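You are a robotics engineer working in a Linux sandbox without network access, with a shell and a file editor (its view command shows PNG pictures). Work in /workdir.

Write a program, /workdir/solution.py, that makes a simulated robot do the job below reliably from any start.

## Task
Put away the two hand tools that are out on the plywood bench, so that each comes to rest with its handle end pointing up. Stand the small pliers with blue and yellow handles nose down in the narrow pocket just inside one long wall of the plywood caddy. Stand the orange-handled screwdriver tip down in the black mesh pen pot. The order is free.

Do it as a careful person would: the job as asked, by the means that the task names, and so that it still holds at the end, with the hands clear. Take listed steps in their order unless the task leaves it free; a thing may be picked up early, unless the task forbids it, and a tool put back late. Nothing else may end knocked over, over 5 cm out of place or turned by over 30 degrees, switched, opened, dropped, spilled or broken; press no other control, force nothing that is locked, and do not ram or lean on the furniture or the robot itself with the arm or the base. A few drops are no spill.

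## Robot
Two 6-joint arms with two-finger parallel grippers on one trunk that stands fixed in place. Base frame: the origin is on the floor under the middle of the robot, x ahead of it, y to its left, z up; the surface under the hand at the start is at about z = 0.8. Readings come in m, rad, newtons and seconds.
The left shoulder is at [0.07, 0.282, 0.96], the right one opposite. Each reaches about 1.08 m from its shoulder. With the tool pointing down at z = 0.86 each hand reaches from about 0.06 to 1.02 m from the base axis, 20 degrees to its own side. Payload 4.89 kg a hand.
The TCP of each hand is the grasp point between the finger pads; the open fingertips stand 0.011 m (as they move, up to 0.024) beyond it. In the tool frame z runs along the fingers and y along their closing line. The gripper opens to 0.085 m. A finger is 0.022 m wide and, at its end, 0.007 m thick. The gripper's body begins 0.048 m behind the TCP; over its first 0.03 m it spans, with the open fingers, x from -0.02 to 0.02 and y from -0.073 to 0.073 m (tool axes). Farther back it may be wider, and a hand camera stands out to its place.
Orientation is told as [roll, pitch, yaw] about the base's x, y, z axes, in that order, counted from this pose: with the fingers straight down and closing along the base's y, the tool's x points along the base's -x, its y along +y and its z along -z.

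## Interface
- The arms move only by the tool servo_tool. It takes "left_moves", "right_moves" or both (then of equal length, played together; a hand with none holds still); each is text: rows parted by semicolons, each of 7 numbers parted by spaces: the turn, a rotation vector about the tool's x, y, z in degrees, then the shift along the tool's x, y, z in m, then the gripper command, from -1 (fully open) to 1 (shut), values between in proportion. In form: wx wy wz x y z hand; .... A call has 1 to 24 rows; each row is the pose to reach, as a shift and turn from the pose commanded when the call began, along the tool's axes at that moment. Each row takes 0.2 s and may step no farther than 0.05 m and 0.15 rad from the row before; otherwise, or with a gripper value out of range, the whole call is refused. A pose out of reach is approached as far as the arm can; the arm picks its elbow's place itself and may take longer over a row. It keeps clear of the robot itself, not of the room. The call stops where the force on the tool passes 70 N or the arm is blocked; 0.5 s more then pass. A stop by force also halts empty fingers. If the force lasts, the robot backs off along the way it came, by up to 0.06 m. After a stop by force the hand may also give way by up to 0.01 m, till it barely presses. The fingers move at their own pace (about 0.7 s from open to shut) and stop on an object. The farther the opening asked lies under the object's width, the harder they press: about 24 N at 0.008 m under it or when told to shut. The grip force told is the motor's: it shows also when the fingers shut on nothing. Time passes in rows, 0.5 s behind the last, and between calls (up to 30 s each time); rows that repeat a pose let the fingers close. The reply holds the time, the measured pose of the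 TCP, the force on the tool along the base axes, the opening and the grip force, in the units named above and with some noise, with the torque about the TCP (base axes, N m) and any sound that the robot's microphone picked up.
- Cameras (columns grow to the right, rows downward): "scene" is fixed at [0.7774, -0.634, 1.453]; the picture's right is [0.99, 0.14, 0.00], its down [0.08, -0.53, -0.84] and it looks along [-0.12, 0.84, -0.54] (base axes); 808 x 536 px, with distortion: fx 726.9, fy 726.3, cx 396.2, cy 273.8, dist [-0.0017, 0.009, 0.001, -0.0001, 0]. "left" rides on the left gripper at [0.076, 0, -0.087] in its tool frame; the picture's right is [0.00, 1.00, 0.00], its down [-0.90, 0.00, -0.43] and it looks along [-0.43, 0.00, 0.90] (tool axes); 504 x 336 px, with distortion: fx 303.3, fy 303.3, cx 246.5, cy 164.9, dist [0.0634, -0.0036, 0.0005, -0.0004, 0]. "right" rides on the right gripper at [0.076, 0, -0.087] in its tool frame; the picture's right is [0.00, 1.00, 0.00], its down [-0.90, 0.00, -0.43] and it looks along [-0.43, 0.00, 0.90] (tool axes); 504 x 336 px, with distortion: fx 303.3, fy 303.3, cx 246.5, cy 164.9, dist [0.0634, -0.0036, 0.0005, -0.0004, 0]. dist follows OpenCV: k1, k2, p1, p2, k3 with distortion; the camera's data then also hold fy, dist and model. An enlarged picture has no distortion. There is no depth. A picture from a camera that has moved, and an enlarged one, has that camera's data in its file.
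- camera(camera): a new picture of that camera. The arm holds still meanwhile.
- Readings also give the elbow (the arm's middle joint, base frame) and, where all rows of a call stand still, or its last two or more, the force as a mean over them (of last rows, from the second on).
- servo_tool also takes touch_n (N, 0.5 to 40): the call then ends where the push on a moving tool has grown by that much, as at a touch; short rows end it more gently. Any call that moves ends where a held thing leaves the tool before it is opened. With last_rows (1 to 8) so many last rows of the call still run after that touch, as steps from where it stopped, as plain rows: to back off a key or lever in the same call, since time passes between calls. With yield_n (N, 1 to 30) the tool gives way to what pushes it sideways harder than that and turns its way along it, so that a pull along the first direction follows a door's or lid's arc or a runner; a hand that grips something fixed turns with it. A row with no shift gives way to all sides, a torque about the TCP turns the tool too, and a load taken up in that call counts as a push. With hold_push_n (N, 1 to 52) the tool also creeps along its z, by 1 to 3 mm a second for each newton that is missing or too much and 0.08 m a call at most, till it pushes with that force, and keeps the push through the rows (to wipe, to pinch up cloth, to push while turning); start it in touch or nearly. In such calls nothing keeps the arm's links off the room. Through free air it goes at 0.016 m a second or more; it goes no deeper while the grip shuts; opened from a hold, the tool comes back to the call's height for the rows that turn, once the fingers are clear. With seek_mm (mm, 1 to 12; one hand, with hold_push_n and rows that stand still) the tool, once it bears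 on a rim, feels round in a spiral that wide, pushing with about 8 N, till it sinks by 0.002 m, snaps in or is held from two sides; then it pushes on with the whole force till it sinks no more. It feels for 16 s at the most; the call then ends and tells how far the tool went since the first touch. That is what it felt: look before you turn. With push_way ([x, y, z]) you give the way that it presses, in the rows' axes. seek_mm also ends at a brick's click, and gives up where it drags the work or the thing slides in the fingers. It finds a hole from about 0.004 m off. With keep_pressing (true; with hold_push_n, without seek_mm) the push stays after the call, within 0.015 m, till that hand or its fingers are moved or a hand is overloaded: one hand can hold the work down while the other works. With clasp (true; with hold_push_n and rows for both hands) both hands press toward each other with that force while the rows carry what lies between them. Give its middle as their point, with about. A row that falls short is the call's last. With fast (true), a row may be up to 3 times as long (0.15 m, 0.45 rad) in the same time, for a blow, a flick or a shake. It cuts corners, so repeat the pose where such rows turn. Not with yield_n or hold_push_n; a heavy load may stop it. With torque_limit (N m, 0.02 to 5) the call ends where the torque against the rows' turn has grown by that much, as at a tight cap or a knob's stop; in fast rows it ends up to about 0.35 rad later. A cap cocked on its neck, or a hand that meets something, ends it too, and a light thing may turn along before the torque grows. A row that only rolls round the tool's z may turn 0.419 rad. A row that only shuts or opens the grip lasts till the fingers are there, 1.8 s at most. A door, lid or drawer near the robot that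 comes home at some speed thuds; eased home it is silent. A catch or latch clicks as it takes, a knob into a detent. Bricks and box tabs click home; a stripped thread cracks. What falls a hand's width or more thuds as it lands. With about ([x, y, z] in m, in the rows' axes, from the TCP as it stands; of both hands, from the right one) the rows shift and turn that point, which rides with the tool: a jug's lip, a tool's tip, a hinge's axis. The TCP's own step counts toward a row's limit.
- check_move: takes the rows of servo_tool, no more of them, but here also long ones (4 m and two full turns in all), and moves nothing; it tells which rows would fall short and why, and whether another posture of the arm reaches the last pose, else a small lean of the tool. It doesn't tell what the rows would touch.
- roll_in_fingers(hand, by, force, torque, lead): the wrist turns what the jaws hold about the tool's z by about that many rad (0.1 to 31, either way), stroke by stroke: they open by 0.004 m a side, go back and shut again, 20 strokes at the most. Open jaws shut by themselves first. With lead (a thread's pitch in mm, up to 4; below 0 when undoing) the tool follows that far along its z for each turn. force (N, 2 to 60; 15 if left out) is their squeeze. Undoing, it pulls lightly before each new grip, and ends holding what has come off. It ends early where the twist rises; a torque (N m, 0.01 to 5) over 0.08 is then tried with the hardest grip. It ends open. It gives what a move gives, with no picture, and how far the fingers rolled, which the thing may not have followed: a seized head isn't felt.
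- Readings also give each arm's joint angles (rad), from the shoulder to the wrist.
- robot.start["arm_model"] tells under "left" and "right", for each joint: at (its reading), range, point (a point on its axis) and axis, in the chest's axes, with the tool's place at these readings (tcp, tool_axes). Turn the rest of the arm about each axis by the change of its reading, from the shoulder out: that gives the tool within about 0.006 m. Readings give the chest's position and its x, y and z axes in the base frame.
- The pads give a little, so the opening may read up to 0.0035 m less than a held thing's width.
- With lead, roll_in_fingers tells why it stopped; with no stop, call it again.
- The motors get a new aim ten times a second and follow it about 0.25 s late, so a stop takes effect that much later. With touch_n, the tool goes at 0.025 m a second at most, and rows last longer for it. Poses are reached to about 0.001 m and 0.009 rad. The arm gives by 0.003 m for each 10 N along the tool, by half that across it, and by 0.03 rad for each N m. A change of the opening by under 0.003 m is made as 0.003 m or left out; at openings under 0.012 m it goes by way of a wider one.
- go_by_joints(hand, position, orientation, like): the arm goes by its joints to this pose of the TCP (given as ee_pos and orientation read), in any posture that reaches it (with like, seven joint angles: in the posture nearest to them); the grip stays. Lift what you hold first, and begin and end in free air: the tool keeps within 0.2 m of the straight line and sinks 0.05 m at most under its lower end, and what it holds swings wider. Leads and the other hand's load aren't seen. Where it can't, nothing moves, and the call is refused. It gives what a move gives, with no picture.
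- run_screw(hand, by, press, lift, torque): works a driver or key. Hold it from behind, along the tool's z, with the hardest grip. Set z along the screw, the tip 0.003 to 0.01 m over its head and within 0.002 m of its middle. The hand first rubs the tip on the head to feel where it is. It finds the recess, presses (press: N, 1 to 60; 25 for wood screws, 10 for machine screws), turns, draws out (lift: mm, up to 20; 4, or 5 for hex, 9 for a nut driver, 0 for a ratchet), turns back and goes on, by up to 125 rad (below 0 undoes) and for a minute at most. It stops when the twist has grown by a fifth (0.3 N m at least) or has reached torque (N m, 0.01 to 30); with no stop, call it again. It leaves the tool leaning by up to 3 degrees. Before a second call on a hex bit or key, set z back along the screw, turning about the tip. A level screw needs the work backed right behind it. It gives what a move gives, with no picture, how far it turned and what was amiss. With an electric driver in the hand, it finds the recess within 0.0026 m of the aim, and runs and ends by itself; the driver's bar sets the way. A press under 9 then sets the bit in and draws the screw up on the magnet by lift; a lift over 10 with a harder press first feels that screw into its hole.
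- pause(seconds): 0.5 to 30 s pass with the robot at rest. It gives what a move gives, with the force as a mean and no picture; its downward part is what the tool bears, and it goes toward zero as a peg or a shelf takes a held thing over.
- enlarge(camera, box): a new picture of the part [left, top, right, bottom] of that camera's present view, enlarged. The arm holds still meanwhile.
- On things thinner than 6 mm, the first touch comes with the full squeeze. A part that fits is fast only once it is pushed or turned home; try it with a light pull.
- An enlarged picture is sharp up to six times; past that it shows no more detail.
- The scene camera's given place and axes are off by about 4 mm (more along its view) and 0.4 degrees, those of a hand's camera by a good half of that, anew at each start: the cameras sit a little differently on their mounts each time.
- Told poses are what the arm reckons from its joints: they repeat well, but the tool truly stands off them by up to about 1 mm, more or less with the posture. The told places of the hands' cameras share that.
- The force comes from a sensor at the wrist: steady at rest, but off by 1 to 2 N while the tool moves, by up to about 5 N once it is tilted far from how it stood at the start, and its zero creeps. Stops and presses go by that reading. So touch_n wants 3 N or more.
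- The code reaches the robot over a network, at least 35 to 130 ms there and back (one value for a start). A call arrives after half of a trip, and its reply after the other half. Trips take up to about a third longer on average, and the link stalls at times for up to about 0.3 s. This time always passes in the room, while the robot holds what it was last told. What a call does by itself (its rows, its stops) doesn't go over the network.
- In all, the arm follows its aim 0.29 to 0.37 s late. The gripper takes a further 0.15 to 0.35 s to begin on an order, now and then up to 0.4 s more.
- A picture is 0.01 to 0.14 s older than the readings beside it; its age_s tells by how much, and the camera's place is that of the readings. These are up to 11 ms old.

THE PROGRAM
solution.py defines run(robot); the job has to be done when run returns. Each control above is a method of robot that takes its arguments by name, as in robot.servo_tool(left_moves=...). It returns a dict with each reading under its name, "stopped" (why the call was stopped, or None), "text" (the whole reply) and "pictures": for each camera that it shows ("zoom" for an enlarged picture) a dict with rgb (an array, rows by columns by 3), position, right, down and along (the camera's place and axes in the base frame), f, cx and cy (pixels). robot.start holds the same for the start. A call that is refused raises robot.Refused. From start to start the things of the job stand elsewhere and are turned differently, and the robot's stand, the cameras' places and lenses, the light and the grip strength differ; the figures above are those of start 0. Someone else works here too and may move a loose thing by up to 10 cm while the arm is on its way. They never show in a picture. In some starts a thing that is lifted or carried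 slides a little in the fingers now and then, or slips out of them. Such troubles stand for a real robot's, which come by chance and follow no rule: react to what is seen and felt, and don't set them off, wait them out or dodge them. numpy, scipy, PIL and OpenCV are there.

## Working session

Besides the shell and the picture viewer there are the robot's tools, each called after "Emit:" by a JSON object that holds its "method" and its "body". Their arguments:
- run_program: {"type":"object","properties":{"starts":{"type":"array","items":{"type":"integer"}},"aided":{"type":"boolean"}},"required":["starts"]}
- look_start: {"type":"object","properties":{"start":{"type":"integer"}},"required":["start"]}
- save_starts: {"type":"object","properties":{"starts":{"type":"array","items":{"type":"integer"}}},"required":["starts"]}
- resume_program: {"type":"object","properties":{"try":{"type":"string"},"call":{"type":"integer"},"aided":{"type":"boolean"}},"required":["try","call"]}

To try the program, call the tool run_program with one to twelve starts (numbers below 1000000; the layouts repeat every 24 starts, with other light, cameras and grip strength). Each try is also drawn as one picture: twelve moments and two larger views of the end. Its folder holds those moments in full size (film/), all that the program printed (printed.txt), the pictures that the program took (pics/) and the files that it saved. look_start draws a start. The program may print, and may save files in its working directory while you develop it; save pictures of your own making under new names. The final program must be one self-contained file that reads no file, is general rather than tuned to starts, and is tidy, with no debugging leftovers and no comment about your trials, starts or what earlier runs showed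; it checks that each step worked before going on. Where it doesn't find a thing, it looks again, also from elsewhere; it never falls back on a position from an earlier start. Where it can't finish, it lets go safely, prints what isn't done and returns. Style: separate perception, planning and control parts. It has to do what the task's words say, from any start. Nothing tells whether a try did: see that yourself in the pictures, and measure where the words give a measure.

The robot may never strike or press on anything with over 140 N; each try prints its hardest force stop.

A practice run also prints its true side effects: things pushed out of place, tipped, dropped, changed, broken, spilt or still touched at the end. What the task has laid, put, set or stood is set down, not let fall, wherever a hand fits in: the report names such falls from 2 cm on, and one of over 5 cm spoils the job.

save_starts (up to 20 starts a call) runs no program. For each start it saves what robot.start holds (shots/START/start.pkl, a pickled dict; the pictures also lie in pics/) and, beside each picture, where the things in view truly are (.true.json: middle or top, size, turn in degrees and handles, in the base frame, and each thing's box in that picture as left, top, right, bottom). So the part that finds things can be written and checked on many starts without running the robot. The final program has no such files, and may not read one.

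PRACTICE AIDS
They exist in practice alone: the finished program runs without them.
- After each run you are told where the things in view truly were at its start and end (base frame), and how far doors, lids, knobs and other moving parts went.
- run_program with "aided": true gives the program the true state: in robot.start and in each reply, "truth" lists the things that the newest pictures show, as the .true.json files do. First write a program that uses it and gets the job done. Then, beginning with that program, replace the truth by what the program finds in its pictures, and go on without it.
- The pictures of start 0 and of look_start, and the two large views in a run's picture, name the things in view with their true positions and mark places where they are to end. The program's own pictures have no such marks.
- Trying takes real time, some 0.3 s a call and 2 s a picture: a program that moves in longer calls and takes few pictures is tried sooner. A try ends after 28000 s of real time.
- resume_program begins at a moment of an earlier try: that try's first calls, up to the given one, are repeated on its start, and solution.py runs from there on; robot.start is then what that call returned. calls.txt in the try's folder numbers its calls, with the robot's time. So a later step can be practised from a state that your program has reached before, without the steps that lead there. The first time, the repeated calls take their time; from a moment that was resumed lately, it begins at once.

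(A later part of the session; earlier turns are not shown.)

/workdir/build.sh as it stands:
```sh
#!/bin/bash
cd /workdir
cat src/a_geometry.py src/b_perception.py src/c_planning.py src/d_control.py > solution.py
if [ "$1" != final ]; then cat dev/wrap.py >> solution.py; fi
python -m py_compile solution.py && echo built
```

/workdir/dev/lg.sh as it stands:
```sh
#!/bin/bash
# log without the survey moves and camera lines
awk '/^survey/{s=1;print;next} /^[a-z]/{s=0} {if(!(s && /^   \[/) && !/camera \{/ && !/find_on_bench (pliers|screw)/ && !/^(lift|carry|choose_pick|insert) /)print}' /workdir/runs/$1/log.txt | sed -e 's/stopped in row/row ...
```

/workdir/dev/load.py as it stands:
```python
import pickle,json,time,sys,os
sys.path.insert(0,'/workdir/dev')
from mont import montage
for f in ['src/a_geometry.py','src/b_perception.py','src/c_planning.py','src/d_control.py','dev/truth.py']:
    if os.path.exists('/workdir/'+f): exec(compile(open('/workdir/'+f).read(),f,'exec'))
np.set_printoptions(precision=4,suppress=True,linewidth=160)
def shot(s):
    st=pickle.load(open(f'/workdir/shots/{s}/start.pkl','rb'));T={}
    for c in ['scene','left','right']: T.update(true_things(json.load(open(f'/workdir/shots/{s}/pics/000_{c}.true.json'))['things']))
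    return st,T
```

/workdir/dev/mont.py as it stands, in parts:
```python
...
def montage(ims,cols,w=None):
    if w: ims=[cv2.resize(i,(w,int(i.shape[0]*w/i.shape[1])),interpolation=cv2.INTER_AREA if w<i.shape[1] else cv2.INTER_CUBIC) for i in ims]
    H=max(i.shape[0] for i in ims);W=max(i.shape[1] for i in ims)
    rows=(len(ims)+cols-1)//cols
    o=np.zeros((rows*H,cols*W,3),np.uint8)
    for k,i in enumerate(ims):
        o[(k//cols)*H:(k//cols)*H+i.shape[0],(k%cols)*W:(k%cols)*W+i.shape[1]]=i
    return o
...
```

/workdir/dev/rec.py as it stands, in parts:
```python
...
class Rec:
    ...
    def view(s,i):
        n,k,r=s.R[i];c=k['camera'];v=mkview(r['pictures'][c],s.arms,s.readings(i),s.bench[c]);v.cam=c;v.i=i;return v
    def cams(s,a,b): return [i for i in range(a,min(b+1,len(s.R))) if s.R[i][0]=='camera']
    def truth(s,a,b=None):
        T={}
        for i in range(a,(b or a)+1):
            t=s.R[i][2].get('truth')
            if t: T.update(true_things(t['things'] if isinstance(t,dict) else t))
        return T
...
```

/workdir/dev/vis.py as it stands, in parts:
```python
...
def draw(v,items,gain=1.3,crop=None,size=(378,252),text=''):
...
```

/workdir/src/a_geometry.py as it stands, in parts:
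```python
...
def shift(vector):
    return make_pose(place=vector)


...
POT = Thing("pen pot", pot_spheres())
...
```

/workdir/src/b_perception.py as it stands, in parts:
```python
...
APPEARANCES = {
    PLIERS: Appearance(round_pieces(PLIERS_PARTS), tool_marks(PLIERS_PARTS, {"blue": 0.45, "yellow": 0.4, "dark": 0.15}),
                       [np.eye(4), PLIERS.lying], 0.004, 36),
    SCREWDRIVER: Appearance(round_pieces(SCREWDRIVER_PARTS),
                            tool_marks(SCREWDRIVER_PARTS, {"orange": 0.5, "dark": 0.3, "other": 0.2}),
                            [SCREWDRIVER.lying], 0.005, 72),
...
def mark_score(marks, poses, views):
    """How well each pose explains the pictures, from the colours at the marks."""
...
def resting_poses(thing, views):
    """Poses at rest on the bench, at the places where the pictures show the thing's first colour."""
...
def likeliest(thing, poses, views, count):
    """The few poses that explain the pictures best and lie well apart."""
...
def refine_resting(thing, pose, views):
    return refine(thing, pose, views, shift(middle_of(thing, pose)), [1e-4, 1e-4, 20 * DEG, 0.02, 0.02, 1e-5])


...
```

```bash
cd /workdir && ./build.sh && python - <<'E'
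exec(open('/workdir/dev/rec.py').read())
r=Rec('010_start28')
for i in r.cams(30,53): print(i,r.R[i][1]['camera'],r.truth(i).get('pen pot',{}).get('centre'),end='; ')
V=[r.view(i) for i in (51,52,53)];P=shift([0.814,-0.162,0.8])
cv2.imwrite('dev/m1.png',montage([draw(v,[(POT,P)],size=(504,336)) for v in V],3))
print(refine_resting(POT,P,V))
for g in likeliest(POT,resting_poses(POT,V),V,4): print(g[:2,3],mark_score(APPEARANCES[POT].marks,g[None],V),refine_resting(POT,g,V).support)
print(mark_score(APPEARANCES[POT].marks,P[None],V))
E
```

```text
built
32 left [0.728, -0.112, 0.849]; 33 right [0.728, -0.112, 0.849]; 34 scene [0.728, -0.112, 0.849]; 37 left [0.728, -0.112, 0.849]; 38 right [0.728, -0.112, 0.849]; 44 right [0.814, -0.162, 0.849]; 49 right [0.814, -0.162, 0.849]; 51 left [0.814, -0.162, 0.849]; 52 right [0.814, -0.162, 0.849]; 53 scene [0.814, -0.162, 0.849]; Fit(pose=array([[ 0.9982,  0.0607, -0.    ,  0.8145],
       [-0.0607,  0.9982,  0.    , -0.1636],
       [ 0.    , -0.    ,  1.    ,  0.8   ],
       [ 0.    ,  0.    ,  0.    ,  1.    ]]), support=0.6504060561126678, extent=0.57080292575338)
[0.79 0.39] [0.4461] 0.08845633728700168
[0.75  0.375] [0.4197] 0.05842249836667433
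[0.655 0.375] [0.4116] 0.05866993908301309
[0.79 0.46] [0.4115] 0.08629743186994354
[0.3851]
```

View /workdir/dev/m1.png

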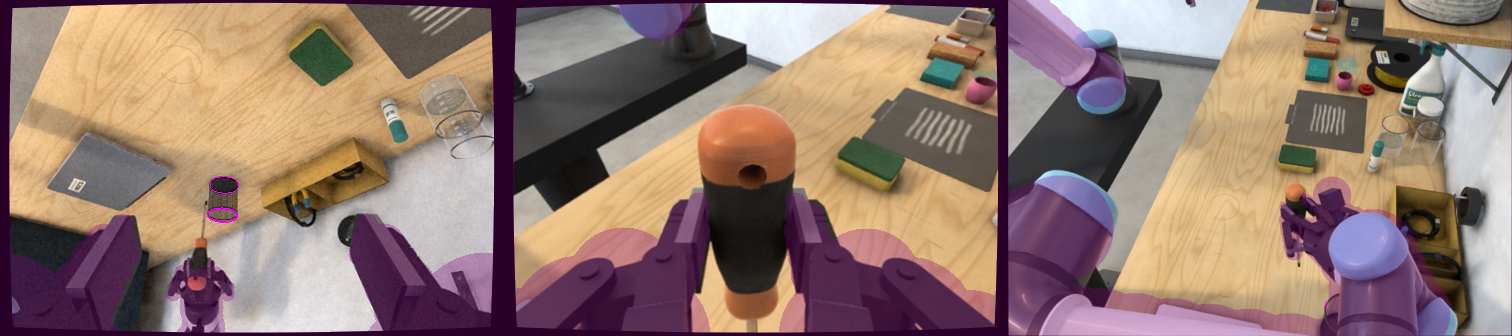

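```bash
cd /workdir && dev/lg.sh 010_start45 | grep -v "find_on_bench\|rows=1 pos.*0.085" | head -105
```

```text
survey []
 find_tool screwdriver: sup=0.76 ext=2.13 [0.968 0.1124 0.8155] z[-0.678 0.736 0. ] y[-0.736 -0.678 0. ] (1.8s)
 find_tool pliers: sup=0.53 ext=1.68 [0.6274 0.0832 0.8 ] z[0. 0. 1.] y[-0.63 -0.777 0. ] (2.1s)
 pick left cost=3.15 pen=0.16 open=0.073 grip=[-0.0077 0. 0.1039] z[ 0.616 0. -0.788] y[ 0. -1. 0.]
take ['pliers']
 [12] t=28.5 left rows=1 pos=[0.4346 0.3395 1.2125] open=0.0732 F=[1.1, -0.1, -0.5] 
 [13] t=33.3 left rows=20 pos=[0.6605 0.0586 0.947 ] open=0.0732 F=[-0.1, -1.1, -0.6] 
 find_again pliers: sup=0.74 ext=0.24 [0.6229 0.0823 0.8 ] z[ 0. -0. 1.] y[-0.615 -0.788 0. ]
 [15] t=34.9 left rows=3 pos=[0.6557 0.0565 0.9478] open=0.0732 F=[-0.4, -0.2, -0.8] 
 [16] t=38.9 left rows=16 pos=[0.6295 0.0777 0.9034] open=0.0732 F=[-0.9, -0.5, -0.2] 
 [17] t=41.1 left rows=1 pos=[0.6296 0.0777 0.9035] open=0.0477 F=[-0.7, -0.8, 0.3] 
 [18] t=43.8 left rows=6 pos=[0.6292 0.0779 0.9332] open=0.045 F=[-0.7, -0.7, -2.2] 
 find_in_hand pliers: sup=0.84 ext=0.18 [0.6172 0.0781 0.8159] z[0.051 0.051 0.997] y[-0.617 -0.784 0.072]
 route clear=True gap=0.013 q0=[ 0.4 0.89 0.79 1.04 1.73 -0.21] q1=[ 0.21 1.14 0.45 2.26 1.58 -2.87]
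 [20] t=45.9 left rows=24 pos=[0.7201 0.07 0.9458] open=0.0 F=[-0.3, -0.8, -0.3] stop=row 5: the held thing left the tool
 SETBACK in carry: the left hand's move ended early: row 5: the held thing left the tool
 SETBACK in insert: the left hand's move ended early: row 5: the held thing left the tool
recover []
 [21] t=46.9 left rows=1 pos=[0.72 0.0701 0.946 ] open=0.0 F=[-0.2, -0.4, -0.1] 
survey []
 find_tool screwdriver: sup=0.79 ext=2.14 [0.9681 0.1126 0.8155] z[-0.678 0.735 0. ] y[-0.735 -0.678 0. ] (1.6s)
 find_tool pliers: sup=0.73 ext=2.10 [ 0.6575 -0.0016 0.8045] z[0.829 0.559 0.017] y[-0.559 0.829 0. ] (1.7s)
 pick left cost=1.79 pen=0.00 open=0.073 grip=[-0.0194 0. 0.1012] z[ 0.866 0. -0.5 ] y[ 0. -1. 0.]
take ['pliers']
 [34] t=76.3 left rows=1 pos=[0.435 0.3397 1.2124] open=0.0732 F=[0.1, -0.6, -0.5] 
 [35] t=81.7 left rows=23 pos=[0.7515 0.0618 0.8797] open=0.0732 F=[-0.5, -1.1, -1.5] 
 find_again pliers: sup=0.85 ext=0.33 [ 0.6537 -0.0012 0.8045] z[0.818 0.575 0.017] y[-0.575 0.818 0. ]
 [37] t=83.3 left rows=3 pos=[0.7474 0.0641 0.8791] open=0.0732 F=[-0.1, 0.4, -1.8] 
 [38] t=87.3 left rows=16 pos=[0.7367 0.057 0.8257] open=0.0732 F=[0.5, -0.4, -1.3] 
 [39] t=89.6 left rows=1 pos=[0.7367 0.0572 0.8281] open=0.0124 F=[-0.9, 0.0, 3.8] 
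 [40] t=91.8 left rows=1 pos=[0.7367 0.0571 0.8282] open=0.0732 F=[-0.6, 0.1, -1.8] 
 SETBACK in take: the fingers did not close on the handle of the pliers
recover []
 [41] t=92.8 left rows=1 pos=[0.7368 0.0571 0.8282] open=0.0732 F=[-0.8, 0.1, -2.0] 
 [42] t=95.2 left rows=8 pos=[0.747 0.0645 0.8743] open=0.0732 F=[-0.6, 0.0, -1.8] 
survey []
 find_tool screwdriver: sup=0.77 ext=2.12 [0.968 0.1124 0.8155] z[-0.677 0.736 0. ] y[-0.736 -0.677 0. ] (1.8s)
 find_tool pliers: sup=0.46 ext=2.04 [0.6834 0.0273 0.8045] z[0.623 0.782 0.017] y[-0.782 0.623 -0. ] (2.4s)
 pick left cost=1.78 pen=0.00 open=0.073 grip=[-0.0194 0. 0.1012] z[ 0.866 0. -0.5 ] y[ 0. -1. 0.]
take ['pliers']
 [55] t=125.5 left rows=1 pos=[0.4349 0.3401 1.2125] open=0.0732 F=[0.4, -1.1, -1.0] 
 [56] t=130.5 left rows=21 pos=[0.753 0.1174 0.8775] open=0.0732 F=[-0.7, -0.5, -1.1] 
 find_again pliers: sup=0.55 ext=0.34 [0.6764 0.0322 0.8045] z[0.7 0.714 0.017] y[-0.714 0.7 0. ]
 [58] t=132.1 left rows=3 pos=[0.757 0.1146 0.8785] open=0.0732 F=[-0.3, -0.5, -1.1] 
 [59] t=136.1 left rows=16 pos=[0.7474 0.1042 0.8259] open=0.0732 F=[-0.3, -0.2, -1.7] 
 [60] t=138.3 left rows=1 pos=[0.7475 0.1045 0.8274] open=0.0453 F=[0.5, -0.2, 2.8] 
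 [61] t=140.4 left rows=6 pos=[0.7469 0.1036 0.8565] open=0.0109 F=[0.2, -0.8, -1.3] stop=row 6: the held thing left the tool
 SETBACK in lift: the left hand's move ended early: row 6: the held thing left the tool
 SETBACK in take: the left hand's move ended early: row 6: the held thing left the tool
recover []
 [62] t=141.4 left rows=1 pos=[0.7469 0.1036 0.8564] open=0.0 F=[0.2, -0.7, -1.3] 
 [63] t=143.8 left rows=8 pos=[0.7554 0.1122 0.9052] open=0.0 F=[0.0, -0.7, -1.9] 
survey []
 find_tool screwdriver: sup=0.81 ext=2.12 [0.9684 0.1123 0.8155] z[-0.677 0.736 0. ] y[-0.736 -0.677 0. ] (1.4s)
 find_tool pliers: sup=0.72 ext=2.08 [0.6802 0.0232 0.8045] z[0.642 0.767 0.017] y[-0.767 0.642 -0. ] (2.0s)
 pick left cost=2.61 pen=0.50 open=0.073 grip=[-0.0192 0. 0.097 ] z[ 0.94 0. -0.342] y[ 0. -1. 0.]
take ['pliers']
 [76] t=173.1 left rows=1 pos=[0.4347 0.3404 1.2115] open=0.0728 F=[0.0, -0.5, -0.3] 
 [77] t=178.1 left rows=21 pos=[0.7479 0.104 0.8802] open=0.0728 F=[-0.1, -0.5, -0.4] 
 find_again pliers: sup=0.90 ext=0.37 [0.6749 0.0237 0.8045] z[0.642 0.767 0.017] y[-0.767 0.642 -0. ]
 [79] t=179.6 left rows=3 pos=[0.7431 0.1057 0.88 ] open=0.0728 F=[0.9, 0.0, -1.3] 
 [80] t=183.6 left rows=16 pos=[0.7372 0.0973 0.8247] open=0.0728 F=[0.6, -0.4, -0.6] 
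 [81] t=185.9 left rows=1 pos=[0.7373 0.0973 0.8253] open=0.048 F=[0.4, -0.1, -0.3] 
 [82] t=187.9 left rows=6 pos=[0.7371 0.0972 0.855 ] open=0.048 F=[-0.7, -1.2, -2.1] 
 find_in_hand pliers: sup=0.78 ext=0.31 [0.6749 0.0234 0.8343] z[0.629 0.777 0.013] y[-0.777 0.629 0.019]
 route clear=True gap=0.013 q0=[ 0.17 0.8 1.19 1.81 1.29 -2.11] q1=[ 0.27 1.17 0.84 3.23 1.78 -2.98]
 [84] t=192.4 left rows=17 pos=[1.004 0.0715 0.9765] open=0.048 F=[0.1, -1.4, -1.2] 
 carried to 0
 find_in_hand pliers: sup=0.84 ext=0.30 [1.0199 0.0652 0.88 ] z[0.02 0.088 0.996] y[ 0.051 0.995 -0.089]
 find_pocket : sup=0.92 ext=0.62 [1.0174 0.071 0.8023] z[-0. -0. 1.] y[0.007 1. 0. ]
 [86] t=194.2 left rows=4 pos=[1.0004 0.0734 0.9781] open=0.048 F=[0.5, -1.2, -1.5] 
 find_in_hand pliers: sup=0.86 ext=0.31 [1.0186 0.0684 0.882 ] z[-0.003 0.08 0.997] y[ 0.024 0.997 -0.079]
 find_pocket : sup=0.95 ext=0.57 [1.0176 0.071 0.8022] z[-0. -0. 1.] y[0.006 1. 0. ]
 [88] t=198.0 left rows=14 pos=[0.9997 0.0729 0.9203] open=0.048 F=[1.0, -1.1, -0.7] 
 find_in_hand pliers: sup=0.85 ext=0.30 [1.0187 0.0678 0.8243] z[-0.016 0.088 0.996] y[ 0.014 0.996 -0.087]
 find_pocket : sup=0.70 ext=0.67 [1.0174 0.0712 0.8022] z[-0. -0. 1.] y[0.004 1. 0. ]
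 [90] t=202.3 left rows=20 pos=[0.9996 0.0734 0.9031] open=0.048 F=[1.2, -1.3, 0.1] stop=row 17: TOUCH
release ['left']
 [91] t=203.7 left rows=1 pos=[0.9996 0.0734 0.9031] open=0.0567 F=[0.9, -1.3, -0.7] 
 [92] t=206.1 left rows=8 pos=[0.9581 0.0723 0.9309] open=0.0567 F=[0.8, -1.5, -0.6] 
survey []
 find_tool screwdriver: sup=0.78 ext=2.14 [0.9682 0.1127 0.8155] z[-0.679 0.734 0. ] y[-0.734 -0.679 0. ] (1.5s)
 find_tool pliers: sup=0.64 ext=0.77 [1.0259 0.0733 0.8 ] z[ 0. -0. 1.] y[ 0.007 -1. -0. ] (2.4s)
 pick left cost=2.07 pen=0.63 open=0.058 grip=[-0.0127 0. 0.1584] z[ 0.966 0. -0.259] y[ 0. -1. 0.] (1.3s)
take ['screwdriver']
 [105] t=238.4 left rows=1 pos=[0.4341 0.34 1.2116] open=0.0583 F=[0.5, -1.5, -0.6] 
 [106] t=243.6 left rows=22 pos=[0.8548 0.2338 0.8813] open=0.0583 F=[0.3, -0.7, -0.2] 
 find_again screwdriver: sup=0.87 ext=0.51 [0.9677 0.1189 0.8155] z[-0.705 0.709 0. ] y[-0.709 -0.705 0. ]
 [108] t=245.2 left rows=3 pos=[0.8511 0.2365 0.8832] open=0.0583 F=[0.8, -0.3, 0.4] 
 [109] t=249.2 left rows=16 pos=[0.8559 0.2313 0.8278] open=0.0583 F=[0.5, -0.7, -0.1] 
 [110] t=251.2 left rows=1 pos=[0.856 0.2314 0.8281] open=0.0332 F=[-0.2, -0.5, 0.3] 
 [111] t=253.2 left rows=6 pos=[0.8557 0.2312 0.8576] open=0.0332 F=[0.1, -0.9, -2.1] 
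 find_in_hand screwdriver: sup=0.81 ext=0.42 [0.9665 0.1206 0.8419] z[-0.709 0.704 0.031] y[-0.704 -0.71 0.032]
 route clear=True gap=0.026 q0=[ 0.01 0.81 1.24 2.24 1.38 -0.75] q1=[ 0.53 0.9 0.96 2.81 2.18 -2.75]
 [113] t=259.0 left rows=23 pos=[ 0.8637 -0.0443 1.0748] open=0.0332 F=[0.1, -0.8, -0.5] 
 carried to 16
 find_in_hand screwdriver: sup=0.58 ext=1.17 [ 0.8517 -0.0523 0.9169] z[0.162 0.068 0.984] y[-0.165 0.985 -0.041] (1.0s)
 find_again pen pot: sup=0.60 ext=1.11 [ 0.8279 -0.0512 0.8 ] z[-0. -0. 1.] y[0.309 0.951 0. ]
 [117] t=264.9 left rows=18 pos=[ 0.8655 -0.0438 1.0039] open=0.0332 F=[0.1, -1.6, 0.3] 
 find_in_hand screwdriver: sup=0.64 ext=1.09 [ 0.8455 -0.0465 0.8482] z[0.211 0.032 0.977] y[-0.03 0.999 -0.026] (1.1s)
 find_again pen pot: sup=0.61 ext=1.09 [ 0.8268 -0.0493 0.8 ] z[-0. -0. 1.] y[0.506 0.862 0. ]
 [121] t=272.0 left rows=24 pos=[ 0.8648 -0.043 0.9864] open=0.0332 F=[0.2, -1.7, 0.7] 
 [122] t=276.3 left rows=24 pos=[ 0.8652 -0.0431 0.9646] open=0.0332 F=[0.5, -1.4, 1.6] stop=row 18: TOUCH
release ['left']
 [123] t=277.7 left rows=1 pos=[ 0.8652 -0.0431 0.9646] open=0.0493 F=[0.2, -1.3, 0.5] 
```

```bash
cd /workdir && ls && wc -l src/*.py dev/*.py && cat build.sh && cat src/a_geometry.py
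```

```text
__pycache__
build.sh
dev
pics
runs
shots
solution.py
src
src_v1
start0
   204 src/a_geometry.py
   397 src/b_perception.py
   393 src/c_planning.py
   314 src/d_control.py
   104 dev/aided1.py
    60 dev/base.py
    27 dev/ex1.py
    43 dev/ex2.py
    26 dev/ex3.py
    22 dev/ex4.py
    10 dev/load.py
    15 dev/mont.py
    63 dev/rec.py
    14 dev/rect.py
    11 dev/snaps.py
     9 dev/t1.py
    20 dev/t2.py
    23 dev/t3.py
    25 dev/t4.py
    11 dev/t5.py
    25 dev/t6.py
    11 dev/t7.py
    13 dev/t8.py
    14 dev/t_caddy.py
    35 dev/t_close.py
    26 dev/t_clutter.py
    38 dev/t_col.py
    16 dev/t_dbg.py
    12 dev/t_ev.py
    14 dev/t_find.py
    24 dev/t_fitmodel.py
    39 dev/t_kin.py
    21 dev/t_plan.py
     9 dev/t_view.py
    25 dev/truth.py
    32 dev/vis.py
    73 dev/wrap.py
  2218 total
#!/bin/bash
cd /workdir
cat src/a_geometry.py src/b_perception.py src/c_planning.py src/d_control.py > solution.py
if [ "$1" != final ]; then cat dev/wrap.py >> solution.py; fi
python -m py_compile solution.py && echo built
"""Put the pliers into the caddy's narrow pocket and the screwdriver into the pen pot.

The file has four parts: shared geometry and the things' shapes, perception, planning and control.
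Poses are 4 x 4 matrices in the base frame; lengths are in m and angles in rad.
"""
import contextlib
import copy
import itertools
from dataclasses import dataclass

import cv2
import numpy as np
from scipy import ndimage
from scipy.optimize import least_squares
from scipy.spatial import cKDTree
from scipy.spatial.transform import Rotation

# ======================================================================================
# Geometry and shapes
# ======================================================================================

X, Y, Z = np.eye(3)
DEG = np.pi / 180
BENCH_Z = 0.8
HANDS = ("left", "right")
TOOL_DOWN = np.diag([-1.0, 1.0, -1.0])


def unit(v):
    v = np.asarray(v, float)
    return v / np.maximum(np.linalg.norm(v, axis=-1, keepdims=True), 1e-12)


def dot(a, b):
    return np.sum(a * b, axis=-1)


def make_pose(rotation=np.eye(3), place=np.zeros(3)):
    rotation, place = np.asarray(rotation, float), np.asarray(place, float)
    pose = np.zeros(np.broadcast_shapes(rotation.shape[:-2], place.shape[:-1]) + (4, 4))
    pose[..., :3, :3], pose[..., :3, 3], pose[..., 3, 3] = rotation, place, 1
    return pose


def rotation_of(vector):
    vector = np.asarray(vector, float)
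    return Rotation.from_rotvec(vector.reshape(-1, 3)).as_matrix().reshape(vector.shape + (3,))


def rotation_vector(pose):
    return Rotation.from_matrix(pose[..., :3, :3]).as_rotvec()


def shift(vector):
    return make_pose(place=vector)


def turn(axis, angle):
    return make_pose(rotation_of(np.asarray(angle, float)[..., None] * axis))


def inverse(pose):
    return np.linalg.inv(pose)


def transform(pose, points):
    """Points (M, 3) under one pose or under a stack of poses."""
    return points @ np.swapaxes(pose[..., :3, :3], -1, -2) + pose[..., None, :3, 3]


def gap_between(a, b):
    """Distance and angle between two poses."""
    step = inverse(a) @ b
    return np.linalg.norm(step[..., :3, 3], axis=-1), np.linalg.norm(rotation_vector(step), axis=-1)


def between(a, b, share):
    """The poses these shares of the way from a to b."""
    share = np.asarray(share, float)[..., None]
    turned = a[:3, :3] @ rotation_of(share * rotation_vector(inverse(a) @ b))
    return make_pose(turned, (1 - share) * a[:3, 3] + share * b[:3, 3])


def displacement(spheres, a, b):
    """How far any of the spheres moves from one pose to the other."""
    return np.linalg.norm(transform(a, spheres[:, :3]) - transform(b, spheres[:, :3]), axis=1).max()


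def signed_angle(a, b, axis):
    return np.arctan2(dot(np.cross(a, b), axis), dot(a, b) - dot(a, axis) * dot(b, axis))


def along(points, spacing):
    """Rows spread along a polyline whose first three columns are places."""
    points = np.asarray(points, float)
    length = np.r_[0, np.cumsum(np.linalg.norm(np.diff(points[:, :3], axis=0), axis=1))]
    stops = np.linspace(0, length[-1], max(2, int(np.ceil(length[-1] / spacing)) + 1))
    return np.stack([np.interp(stops, length, column) for column in points.T], axis=1)


def circle(radius, z, count):
    angle = np.arange(count) * 2 * np.pi / count
    return np.c_[radius * np.cos(angle), radius * np.sin(angle), np.full(count, z)]


def lattice(*axes):
    return np.stack(np.meshgrid(*axes, indexing="ij"), axis=-1).reshape(-1, len(axes))


# A tool's frame has its origin at the working end and z toward the handle end; the pliers open
# along y. Tools are made of round parts: (colour, rows of x, y, z, radius).
PLIERS_PARTS = [("dark", [(0, 0, 0.002, 0.0035), (0, 0, 0.036, 0.0055)])] + [
    part for s in (-1, 1) for part in (
        ("dark", [(0, s * 0.0042, 0.0425, 0.003), (0, s * 0.0092, 0.0515, 0.003)]),
        ("yellow", [(0, s * 0.0105, 0.0525, 0.006), (0, s * 0.0158, 0.0665, 0.006),
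                    (0, s * 0.0178, 0.078, 0.006), (0, s * 0.0179, 0.0905, 0.006)]),
        ("blue", [(0, s * 0.0178, 0.0905, 0.0058), (0, s * 0.0155, 0.1125, 0.0057)]))]
SCREWDRIVER_PARTS = [
    ("dark", [(0, 0, 0.002, 0.0027), (0, 0, 0.014, 0.0027)]),
    ("other", [(0, 0, 0.014, 0.003), (0, 0, 0.104, 0.003)]),
    ("orange", [(0, 0, 0.105, 0.0098), (0, 0, 0.111, 0.0118), (0, 0, 0.127, 0.011)]),
    ("dark", [(0, 0, 0.128, 0.011), (0, 0, 0.15, 0.0165), (0, 0, 0.186, 0.0165)]),
    ("orange", [(0, 0, 0.187, 0.0165), (0, 0, 0.199, 0.015), (0, 0, 0.203, 0.0097)])]

# The pot's origin is the middle of its foot.
POT_RADIUS, POT_INNER_RADIUS, POT_HEIGHT, POT_FLOOR = 0.040, 0.037, 0.098, 0.006

# The caddy's origin is on the bench under the middle of the narrow pocket, with x toward the far
# long wall. A coiled lead stands on edge in the slot beside the pocket.
CADDY_HEIGHT, CADDY_FLOOR, CADDY_PLY = 0.066, 0.004, 0.0036
CADDY_X, CADDY_Y = (-0.0116, 0.1254), (-0.118, 0.182)
POCKET_HALF = (0.008, 0.025)
CADDY_DIVIDERS_Y = (-0.0485, -0.0268, 0.0268)
LEAD_CENTRE, LEAD_RADIUS, LEAD_THICKNESS = (0.056, -0.038, 0.066), 0.0555, 0.012


HAND_CAMERA = make_pose(np.c_[Y, unit([-0.9026, 0, -0.4304]), unit([-0.4304, 0, 0.9026])], [0.076, 0, -0.087])


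def spheres_of(parts, spacing=0.004):
    """Rows of x, y, z, radius that fill round parts."""
    return np.vstack([along(rows, spacing) for _, rows in parts])


def with_radius(points, radius):
    return np.c_[points, np.full(len(points), radius)]


def pot_spheres():
    wall = [circle(POT_RADIUS - 0.002, z, 48) for z in np.linspace(0.002, POT_HEIGHT - 0.002, 20)]
    return with_radius(np.vstack(wall), 0.002)


def caddy_spheres():
    (front, back), (right, left) = CADDY_X, CADDY_Y
    outline = along([(front, right, 0), (front, left, 0), (back, left, 0), (back, right, 0), (front, right, 0)], 0.004)
    walls = [outline + z * Z for z in np.linspace(0, CADDY_HEIGHT, 12)]
    lid = lattice(np.arange(front, back, 0.005), np.arange(right, left, 0.005), [CADDY_HEIGHT])
    return with_radius(np.vstack(walls + [lid]), 0.0)


def lead_spheres():
    return with_radius(circle(LEAD_RADIUS, 0, 90)[:, [0, 2, 1]] + LEAD_CENTRE, LEAD_THICKNESS / 2)


def moved_spheres(pose, spheres):
    return np.c_[transform(pose, spheres[:, :3]), spheres[:, 3]]


def swollen(spheres, margin):
    return spheres + [0, 0, 0, margin]


def read_pose(readings, hand):
    rotation = Rotation.from_euler("xyz", readings[hand + "_orientation"]).as_matrix() @ TOOL_DOWN
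    return make_pose(rotation, readings[hand + "_ee_pos"])


@dataclass(eq=False)
class Thing:
    name: str
    spheres: np.ndarray


@dataclass(eq=False)
class Tool(Thing):
    home: Thing
    length: float
    width: float        # across the place where it is gripped
    depth: float        # how far the fingertips may reach under its middle as it lies
    play: float         # how far it may be out of line as it goes into its home
    release: float      # by how much the fingers open to let go of it
    lying: np.ndarray   # its pose flat on the bench: working end at the origin, x downward


def lying_pose(height, slope):
    return shift(height * Z) @ turn(Y, np.pi / 2 - slope)


POT = Thing("pen pot", pot_spheres())
CADDY = Thing("caddy", np.vstack([caddy_spheres(), lead_spheres()]))
PLIERS = Tool("pliers", spheres_of(PLIERS_PARTS), CADDY, 0.113, 0.0478, 0.0048, 0.002, 0.008, lying_pose(0.0045, 1 * DEG))
SCREWDRIVER = Tool("screwdriver", spheres_of(SCREWDRIVER_PARTS), POT, 0.204, 0.033, 0.0125, 0.005, 0.016, lying_pose(0.0155, 0))
TOOLS = (PLIERS, SCREWDRIVER)
```

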